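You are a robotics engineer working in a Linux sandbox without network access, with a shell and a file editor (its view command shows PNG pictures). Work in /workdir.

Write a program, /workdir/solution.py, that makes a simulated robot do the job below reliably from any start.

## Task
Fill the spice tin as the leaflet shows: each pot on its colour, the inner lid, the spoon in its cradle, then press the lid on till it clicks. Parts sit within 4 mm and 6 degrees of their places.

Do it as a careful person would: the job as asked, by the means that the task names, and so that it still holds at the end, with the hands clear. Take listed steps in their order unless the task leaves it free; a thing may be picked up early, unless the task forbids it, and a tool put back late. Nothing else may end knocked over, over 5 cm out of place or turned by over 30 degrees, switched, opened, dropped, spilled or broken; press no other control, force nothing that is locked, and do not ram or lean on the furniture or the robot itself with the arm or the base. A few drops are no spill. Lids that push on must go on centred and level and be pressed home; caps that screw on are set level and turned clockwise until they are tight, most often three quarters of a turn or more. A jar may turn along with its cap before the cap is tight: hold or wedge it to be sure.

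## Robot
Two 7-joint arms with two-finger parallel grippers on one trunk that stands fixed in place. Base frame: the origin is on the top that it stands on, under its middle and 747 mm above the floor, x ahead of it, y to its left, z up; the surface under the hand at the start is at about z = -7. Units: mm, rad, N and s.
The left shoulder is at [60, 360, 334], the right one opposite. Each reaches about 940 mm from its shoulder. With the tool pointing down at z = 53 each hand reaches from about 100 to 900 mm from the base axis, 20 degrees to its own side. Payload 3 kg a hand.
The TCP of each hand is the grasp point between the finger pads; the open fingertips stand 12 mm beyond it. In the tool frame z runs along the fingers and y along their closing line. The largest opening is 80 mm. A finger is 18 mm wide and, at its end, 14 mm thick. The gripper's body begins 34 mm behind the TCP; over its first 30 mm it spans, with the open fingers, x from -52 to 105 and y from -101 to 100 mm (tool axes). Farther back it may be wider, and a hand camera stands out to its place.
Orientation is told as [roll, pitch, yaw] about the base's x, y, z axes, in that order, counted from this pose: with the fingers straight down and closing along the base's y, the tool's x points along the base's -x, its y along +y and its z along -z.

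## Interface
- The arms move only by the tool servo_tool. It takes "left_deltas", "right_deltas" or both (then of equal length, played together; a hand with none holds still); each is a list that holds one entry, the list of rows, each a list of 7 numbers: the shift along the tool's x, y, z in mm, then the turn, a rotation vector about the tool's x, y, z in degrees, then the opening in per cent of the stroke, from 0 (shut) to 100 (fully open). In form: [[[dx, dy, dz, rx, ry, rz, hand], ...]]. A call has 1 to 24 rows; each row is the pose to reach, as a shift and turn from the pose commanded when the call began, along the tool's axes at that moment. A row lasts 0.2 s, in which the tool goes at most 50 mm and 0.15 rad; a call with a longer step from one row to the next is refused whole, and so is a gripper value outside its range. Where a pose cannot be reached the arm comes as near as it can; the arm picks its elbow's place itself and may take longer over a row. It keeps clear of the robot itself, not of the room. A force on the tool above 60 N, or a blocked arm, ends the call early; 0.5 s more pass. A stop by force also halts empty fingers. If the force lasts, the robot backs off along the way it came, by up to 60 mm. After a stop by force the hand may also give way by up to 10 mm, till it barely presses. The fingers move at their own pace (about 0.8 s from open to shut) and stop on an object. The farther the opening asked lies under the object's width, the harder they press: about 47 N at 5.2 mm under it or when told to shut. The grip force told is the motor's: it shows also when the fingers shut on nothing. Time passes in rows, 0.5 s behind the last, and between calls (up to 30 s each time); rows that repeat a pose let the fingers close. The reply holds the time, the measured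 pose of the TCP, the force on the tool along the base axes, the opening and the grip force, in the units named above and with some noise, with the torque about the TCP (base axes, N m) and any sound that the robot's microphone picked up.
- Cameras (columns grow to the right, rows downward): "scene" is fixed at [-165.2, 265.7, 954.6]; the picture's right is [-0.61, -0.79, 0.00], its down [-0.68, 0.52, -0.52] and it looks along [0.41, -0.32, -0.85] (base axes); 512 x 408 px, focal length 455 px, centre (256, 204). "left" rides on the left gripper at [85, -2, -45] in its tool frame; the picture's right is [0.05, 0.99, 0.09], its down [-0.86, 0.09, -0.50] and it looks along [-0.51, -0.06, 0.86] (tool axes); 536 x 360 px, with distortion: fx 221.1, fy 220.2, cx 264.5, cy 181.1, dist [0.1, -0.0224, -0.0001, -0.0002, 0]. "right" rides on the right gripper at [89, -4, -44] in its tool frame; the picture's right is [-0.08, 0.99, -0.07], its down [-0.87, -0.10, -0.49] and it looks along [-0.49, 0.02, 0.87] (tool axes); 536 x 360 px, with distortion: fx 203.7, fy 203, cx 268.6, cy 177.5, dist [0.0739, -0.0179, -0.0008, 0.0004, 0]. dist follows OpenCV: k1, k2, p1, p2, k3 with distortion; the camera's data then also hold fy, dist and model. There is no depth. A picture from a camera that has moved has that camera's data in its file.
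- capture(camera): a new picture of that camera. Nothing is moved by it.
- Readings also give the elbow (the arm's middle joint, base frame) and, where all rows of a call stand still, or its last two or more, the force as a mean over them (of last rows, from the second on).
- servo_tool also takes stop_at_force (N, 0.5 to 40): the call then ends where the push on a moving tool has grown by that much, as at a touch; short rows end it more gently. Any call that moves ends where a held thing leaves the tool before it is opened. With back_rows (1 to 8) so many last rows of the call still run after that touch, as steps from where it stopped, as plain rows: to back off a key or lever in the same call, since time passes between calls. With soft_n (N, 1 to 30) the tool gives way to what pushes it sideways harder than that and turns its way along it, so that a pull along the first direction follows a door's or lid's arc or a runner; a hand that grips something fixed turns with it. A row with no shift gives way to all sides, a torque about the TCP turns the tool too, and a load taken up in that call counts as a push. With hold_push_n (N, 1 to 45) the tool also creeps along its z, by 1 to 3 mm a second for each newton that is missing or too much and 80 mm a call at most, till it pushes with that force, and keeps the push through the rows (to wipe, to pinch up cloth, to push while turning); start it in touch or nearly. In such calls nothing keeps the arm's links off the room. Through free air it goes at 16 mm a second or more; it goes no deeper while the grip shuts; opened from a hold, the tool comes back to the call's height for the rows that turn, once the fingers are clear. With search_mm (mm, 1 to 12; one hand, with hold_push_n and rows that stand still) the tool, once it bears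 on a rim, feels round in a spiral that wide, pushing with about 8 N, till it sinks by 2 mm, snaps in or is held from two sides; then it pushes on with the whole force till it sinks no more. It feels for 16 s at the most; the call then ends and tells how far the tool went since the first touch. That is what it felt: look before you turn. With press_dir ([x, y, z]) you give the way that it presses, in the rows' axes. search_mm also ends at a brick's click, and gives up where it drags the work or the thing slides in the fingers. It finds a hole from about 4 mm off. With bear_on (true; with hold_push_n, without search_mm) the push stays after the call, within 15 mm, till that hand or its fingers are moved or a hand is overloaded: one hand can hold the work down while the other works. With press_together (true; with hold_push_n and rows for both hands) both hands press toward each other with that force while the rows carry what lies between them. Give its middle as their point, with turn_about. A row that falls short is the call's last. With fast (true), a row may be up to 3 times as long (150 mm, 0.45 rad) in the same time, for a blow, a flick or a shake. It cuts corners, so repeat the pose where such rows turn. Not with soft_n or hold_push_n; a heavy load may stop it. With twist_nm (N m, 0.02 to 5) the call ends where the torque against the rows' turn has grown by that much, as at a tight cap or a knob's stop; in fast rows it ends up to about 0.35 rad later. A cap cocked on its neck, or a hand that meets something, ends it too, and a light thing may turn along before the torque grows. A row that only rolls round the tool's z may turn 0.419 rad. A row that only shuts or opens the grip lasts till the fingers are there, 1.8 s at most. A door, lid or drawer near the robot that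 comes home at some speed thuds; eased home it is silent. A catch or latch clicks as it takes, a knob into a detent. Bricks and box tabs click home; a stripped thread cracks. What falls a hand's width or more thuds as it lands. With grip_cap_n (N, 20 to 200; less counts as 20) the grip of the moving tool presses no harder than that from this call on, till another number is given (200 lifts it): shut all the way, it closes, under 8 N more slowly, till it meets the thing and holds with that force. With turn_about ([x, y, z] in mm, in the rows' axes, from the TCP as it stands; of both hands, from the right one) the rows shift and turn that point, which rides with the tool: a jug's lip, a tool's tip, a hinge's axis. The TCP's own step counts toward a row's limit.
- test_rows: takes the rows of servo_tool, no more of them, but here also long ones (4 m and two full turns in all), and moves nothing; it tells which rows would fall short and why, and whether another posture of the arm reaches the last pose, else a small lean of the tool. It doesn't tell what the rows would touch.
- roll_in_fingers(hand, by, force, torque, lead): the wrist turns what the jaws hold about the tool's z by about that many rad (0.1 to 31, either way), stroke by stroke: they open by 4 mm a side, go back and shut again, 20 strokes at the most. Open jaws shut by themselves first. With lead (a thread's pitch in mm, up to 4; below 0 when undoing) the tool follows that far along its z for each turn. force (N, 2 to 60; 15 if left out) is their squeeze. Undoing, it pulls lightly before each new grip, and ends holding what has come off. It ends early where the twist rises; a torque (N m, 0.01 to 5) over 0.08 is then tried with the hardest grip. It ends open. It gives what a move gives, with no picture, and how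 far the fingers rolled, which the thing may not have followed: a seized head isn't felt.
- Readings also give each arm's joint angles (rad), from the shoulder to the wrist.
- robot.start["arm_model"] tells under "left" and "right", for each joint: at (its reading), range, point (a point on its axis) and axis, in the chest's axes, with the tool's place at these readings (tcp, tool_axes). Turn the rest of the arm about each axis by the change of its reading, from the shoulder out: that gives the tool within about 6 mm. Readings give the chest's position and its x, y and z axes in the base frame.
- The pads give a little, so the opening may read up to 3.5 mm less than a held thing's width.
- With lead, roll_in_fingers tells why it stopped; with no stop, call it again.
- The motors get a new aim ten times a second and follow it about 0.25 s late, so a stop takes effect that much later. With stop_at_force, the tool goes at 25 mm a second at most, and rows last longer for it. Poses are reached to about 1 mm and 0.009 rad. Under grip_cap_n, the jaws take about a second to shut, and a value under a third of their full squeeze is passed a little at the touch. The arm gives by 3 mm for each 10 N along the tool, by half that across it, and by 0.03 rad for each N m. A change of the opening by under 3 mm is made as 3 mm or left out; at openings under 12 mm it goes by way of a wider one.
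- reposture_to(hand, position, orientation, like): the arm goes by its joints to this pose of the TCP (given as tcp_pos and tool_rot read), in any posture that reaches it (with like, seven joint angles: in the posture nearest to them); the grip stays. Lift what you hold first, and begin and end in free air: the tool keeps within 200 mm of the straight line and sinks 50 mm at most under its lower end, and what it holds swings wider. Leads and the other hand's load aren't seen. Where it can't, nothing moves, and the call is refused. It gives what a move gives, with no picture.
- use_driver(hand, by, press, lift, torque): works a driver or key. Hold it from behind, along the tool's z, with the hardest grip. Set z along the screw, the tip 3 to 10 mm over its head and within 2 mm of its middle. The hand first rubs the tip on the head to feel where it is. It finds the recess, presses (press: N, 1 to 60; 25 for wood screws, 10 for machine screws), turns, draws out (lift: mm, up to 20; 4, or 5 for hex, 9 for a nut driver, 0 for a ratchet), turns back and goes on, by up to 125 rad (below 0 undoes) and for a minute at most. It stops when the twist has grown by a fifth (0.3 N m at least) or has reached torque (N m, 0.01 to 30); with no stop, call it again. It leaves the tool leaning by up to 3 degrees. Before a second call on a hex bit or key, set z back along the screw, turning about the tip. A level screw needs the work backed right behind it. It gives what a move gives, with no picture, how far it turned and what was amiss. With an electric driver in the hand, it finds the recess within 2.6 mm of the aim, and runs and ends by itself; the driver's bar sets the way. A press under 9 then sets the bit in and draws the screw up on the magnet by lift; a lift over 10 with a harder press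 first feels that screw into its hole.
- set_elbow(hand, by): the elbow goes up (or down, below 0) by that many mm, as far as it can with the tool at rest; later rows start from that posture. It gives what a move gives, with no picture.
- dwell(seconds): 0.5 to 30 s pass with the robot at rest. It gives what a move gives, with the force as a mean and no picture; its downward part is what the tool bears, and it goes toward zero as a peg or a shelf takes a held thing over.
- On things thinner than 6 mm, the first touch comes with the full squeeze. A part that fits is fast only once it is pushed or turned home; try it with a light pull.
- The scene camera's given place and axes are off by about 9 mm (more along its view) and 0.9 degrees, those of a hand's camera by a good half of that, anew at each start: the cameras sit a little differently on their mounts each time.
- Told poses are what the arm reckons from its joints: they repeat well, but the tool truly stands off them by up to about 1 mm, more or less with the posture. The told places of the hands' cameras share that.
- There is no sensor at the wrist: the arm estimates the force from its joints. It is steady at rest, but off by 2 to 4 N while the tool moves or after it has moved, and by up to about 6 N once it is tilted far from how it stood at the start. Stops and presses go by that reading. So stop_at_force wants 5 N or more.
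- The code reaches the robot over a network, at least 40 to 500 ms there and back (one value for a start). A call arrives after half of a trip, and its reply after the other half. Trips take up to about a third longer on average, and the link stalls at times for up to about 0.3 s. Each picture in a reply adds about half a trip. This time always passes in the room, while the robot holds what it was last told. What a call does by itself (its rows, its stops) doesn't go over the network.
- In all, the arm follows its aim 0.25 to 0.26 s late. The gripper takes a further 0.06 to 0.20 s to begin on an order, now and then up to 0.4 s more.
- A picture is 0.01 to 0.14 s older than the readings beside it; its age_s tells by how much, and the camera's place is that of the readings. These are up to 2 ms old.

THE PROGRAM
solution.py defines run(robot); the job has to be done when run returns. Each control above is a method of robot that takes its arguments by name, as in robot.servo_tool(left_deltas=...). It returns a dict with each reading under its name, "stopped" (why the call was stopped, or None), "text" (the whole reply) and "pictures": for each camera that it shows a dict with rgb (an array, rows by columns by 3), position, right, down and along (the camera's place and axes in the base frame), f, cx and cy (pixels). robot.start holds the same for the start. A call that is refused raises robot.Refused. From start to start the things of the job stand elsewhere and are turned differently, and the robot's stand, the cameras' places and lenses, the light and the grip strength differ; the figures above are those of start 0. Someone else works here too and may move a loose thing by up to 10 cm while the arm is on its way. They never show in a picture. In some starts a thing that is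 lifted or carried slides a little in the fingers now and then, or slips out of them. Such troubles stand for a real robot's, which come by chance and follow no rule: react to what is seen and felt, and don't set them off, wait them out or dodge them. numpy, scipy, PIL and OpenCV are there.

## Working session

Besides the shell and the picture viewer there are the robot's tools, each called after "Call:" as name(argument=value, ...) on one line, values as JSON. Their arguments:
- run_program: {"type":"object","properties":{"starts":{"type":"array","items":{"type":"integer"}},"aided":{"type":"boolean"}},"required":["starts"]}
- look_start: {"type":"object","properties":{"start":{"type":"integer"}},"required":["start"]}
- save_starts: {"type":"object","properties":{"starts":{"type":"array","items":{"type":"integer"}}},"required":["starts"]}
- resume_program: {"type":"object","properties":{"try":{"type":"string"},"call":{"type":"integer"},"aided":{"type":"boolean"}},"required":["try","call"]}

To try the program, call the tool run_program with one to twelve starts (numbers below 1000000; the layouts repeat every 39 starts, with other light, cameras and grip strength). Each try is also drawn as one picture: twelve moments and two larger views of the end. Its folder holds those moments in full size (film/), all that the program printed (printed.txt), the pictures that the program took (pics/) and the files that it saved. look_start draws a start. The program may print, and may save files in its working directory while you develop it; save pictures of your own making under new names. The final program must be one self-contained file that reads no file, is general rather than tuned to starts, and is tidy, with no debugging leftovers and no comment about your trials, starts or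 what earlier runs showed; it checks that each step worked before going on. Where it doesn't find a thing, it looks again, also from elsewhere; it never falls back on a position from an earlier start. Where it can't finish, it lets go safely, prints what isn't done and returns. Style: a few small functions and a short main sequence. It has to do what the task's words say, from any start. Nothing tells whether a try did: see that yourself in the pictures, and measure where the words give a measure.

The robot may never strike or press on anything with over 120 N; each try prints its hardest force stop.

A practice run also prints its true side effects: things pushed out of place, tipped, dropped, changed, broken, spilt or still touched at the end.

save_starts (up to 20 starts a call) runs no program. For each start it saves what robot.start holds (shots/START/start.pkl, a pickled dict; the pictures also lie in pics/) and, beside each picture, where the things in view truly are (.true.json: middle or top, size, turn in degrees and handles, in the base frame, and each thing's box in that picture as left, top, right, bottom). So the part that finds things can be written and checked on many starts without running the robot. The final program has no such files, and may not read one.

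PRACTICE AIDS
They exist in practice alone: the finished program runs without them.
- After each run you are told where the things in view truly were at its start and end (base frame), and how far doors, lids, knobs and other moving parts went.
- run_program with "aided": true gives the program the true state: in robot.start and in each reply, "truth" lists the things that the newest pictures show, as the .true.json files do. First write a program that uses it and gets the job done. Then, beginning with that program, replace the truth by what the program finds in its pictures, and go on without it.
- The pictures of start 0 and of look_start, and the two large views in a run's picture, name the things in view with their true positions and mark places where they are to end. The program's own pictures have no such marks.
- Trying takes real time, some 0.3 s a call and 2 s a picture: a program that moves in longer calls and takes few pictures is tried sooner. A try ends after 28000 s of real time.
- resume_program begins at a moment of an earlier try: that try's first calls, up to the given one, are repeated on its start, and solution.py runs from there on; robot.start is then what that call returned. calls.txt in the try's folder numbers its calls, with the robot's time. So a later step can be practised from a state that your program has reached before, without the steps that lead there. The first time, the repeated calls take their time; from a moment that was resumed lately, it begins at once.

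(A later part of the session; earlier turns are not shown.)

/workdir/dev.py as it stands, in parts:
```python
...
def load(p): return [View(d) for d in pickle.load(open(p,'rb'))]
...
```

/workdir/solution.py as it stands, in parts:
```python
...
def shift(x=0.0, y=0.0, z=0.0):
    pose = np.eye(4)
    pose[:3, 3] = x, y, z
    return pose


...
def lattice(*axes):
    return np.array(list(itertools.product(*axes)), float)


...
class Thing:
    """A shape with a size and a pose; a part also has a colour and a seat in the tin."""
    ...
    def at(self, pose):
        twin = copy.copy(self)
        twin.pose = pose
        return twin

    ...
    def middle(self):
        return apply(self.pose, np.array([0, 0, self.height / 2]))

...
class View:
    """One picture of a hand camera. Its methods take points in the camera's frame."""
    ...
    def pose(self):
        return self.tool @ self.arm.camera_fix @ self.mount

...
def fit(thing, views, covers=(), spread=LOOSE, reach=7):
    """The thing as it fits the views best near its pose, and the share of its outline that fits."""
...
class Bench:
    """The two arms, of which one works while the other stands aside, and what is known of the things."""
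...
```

View /workdir/tmp/rest_064.png

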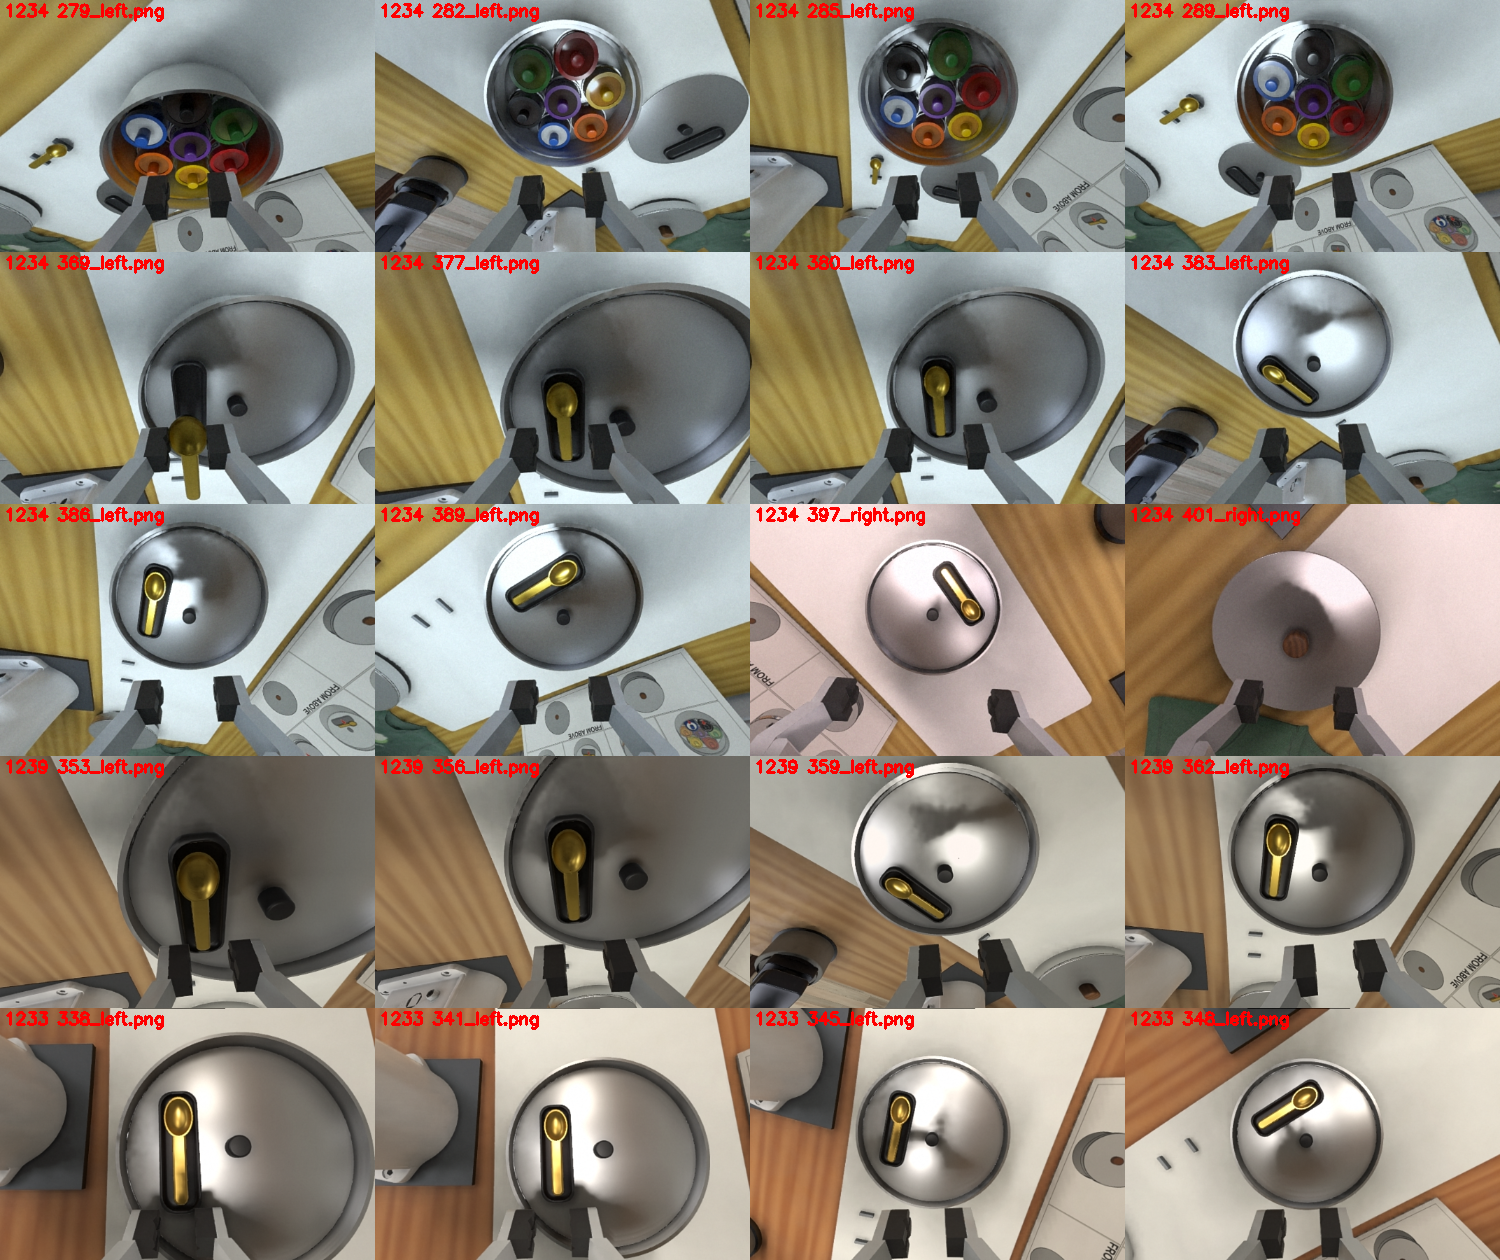

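```bash
cd /workdir; python3 - <<'E'
import pickle,json,glob,os,cv2,numpy as np, importlib.util as U
sp=U.spec_from_file_location('S','tmp/solution_052.py'); S=U.module_from_spec(sp); sp.loader.exec_module(S)
np.set_printoptions(precision=1,suppress=True)
class R: start=pickle.load(open('shots/0/start.pkl','rb'))
c=pickle.load(open('tmp/sp1.pkl','rb'))[1233%39]; sc=c['scale']; b=S.Bench(R)
def told(p):
    t=np.eye(4); t[:3]=np.column_stack([p[k] for k in("right","down","along","position")]); return t
mounts={a.side:S.inv(a.pose)@told(R.start['pictures'][a.side]) for a in b.arms}
def view(f):
    p=json.load(open(f)); a=b.arms['right' in f]; p['rgb']=cv2.imread(f[:-4]+'png')[...,::-1]
    a.pose=told(p)@S.inv(mounts[a.side]); a.opening=22; return S.View(a,p)
fs=sorted(glob.glob('runs/064_start1233/pics/*_left.json'))
n=lambda f:int(os.path.basename(f)[:3])
A=[view(f) for f in fs if 345<=n(f)<=351]; B=[view(f) for f in fs[-3:]]
def best(t,vs): return max((S.fit(t.at(t.pose@S.shift(x,y,z)),vs,[],(5,5,5,0,0,0.15),8) for x,y,z in S.lattice((-4,0,4),(-4,0,4),(-8,-4,0,4,8))),key=lambda r:r[1])
il,q=best(S.Thing('il',S.INNER_LID,sc,c['layout']@S.shift(z=sc*S.LEDGE)),A)
tin,q2=best(S.Thing('tin',S.TIN,sc,c['layout']),A)
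lid=S.Thing('lid',S.LID,sc,c['layout']); lid=lid.at(S.shift(z=85-lid.middle[2])@lid.pose); lid,q3=best(lid,B)
print(len(A),'inner',il.middle,round(q,2),'tin',tin.middle,round(q2,2),'lid',lid.middle,round(q3,2))
print('inner-tin',S.norm((il.middle-tin.middle)[:2]),'inner-lid',S.norm((il.middle-lid.middle)[:2]))
E
cmp solution.py tmp/solution_060.py && cmp solution.py runs/064_start1243/solution.py && echo "solution.py is the tested file"
```

```text
3 inner [320.6 301.   63.2] 0.43 tin [320.8 301.6  33.8] 0.26 lid [320.4 301.7  78.9] 0.41
inner-tin 0.573392917788649 inner-lid 0.6782047020632621
solution.py is the tested file
```

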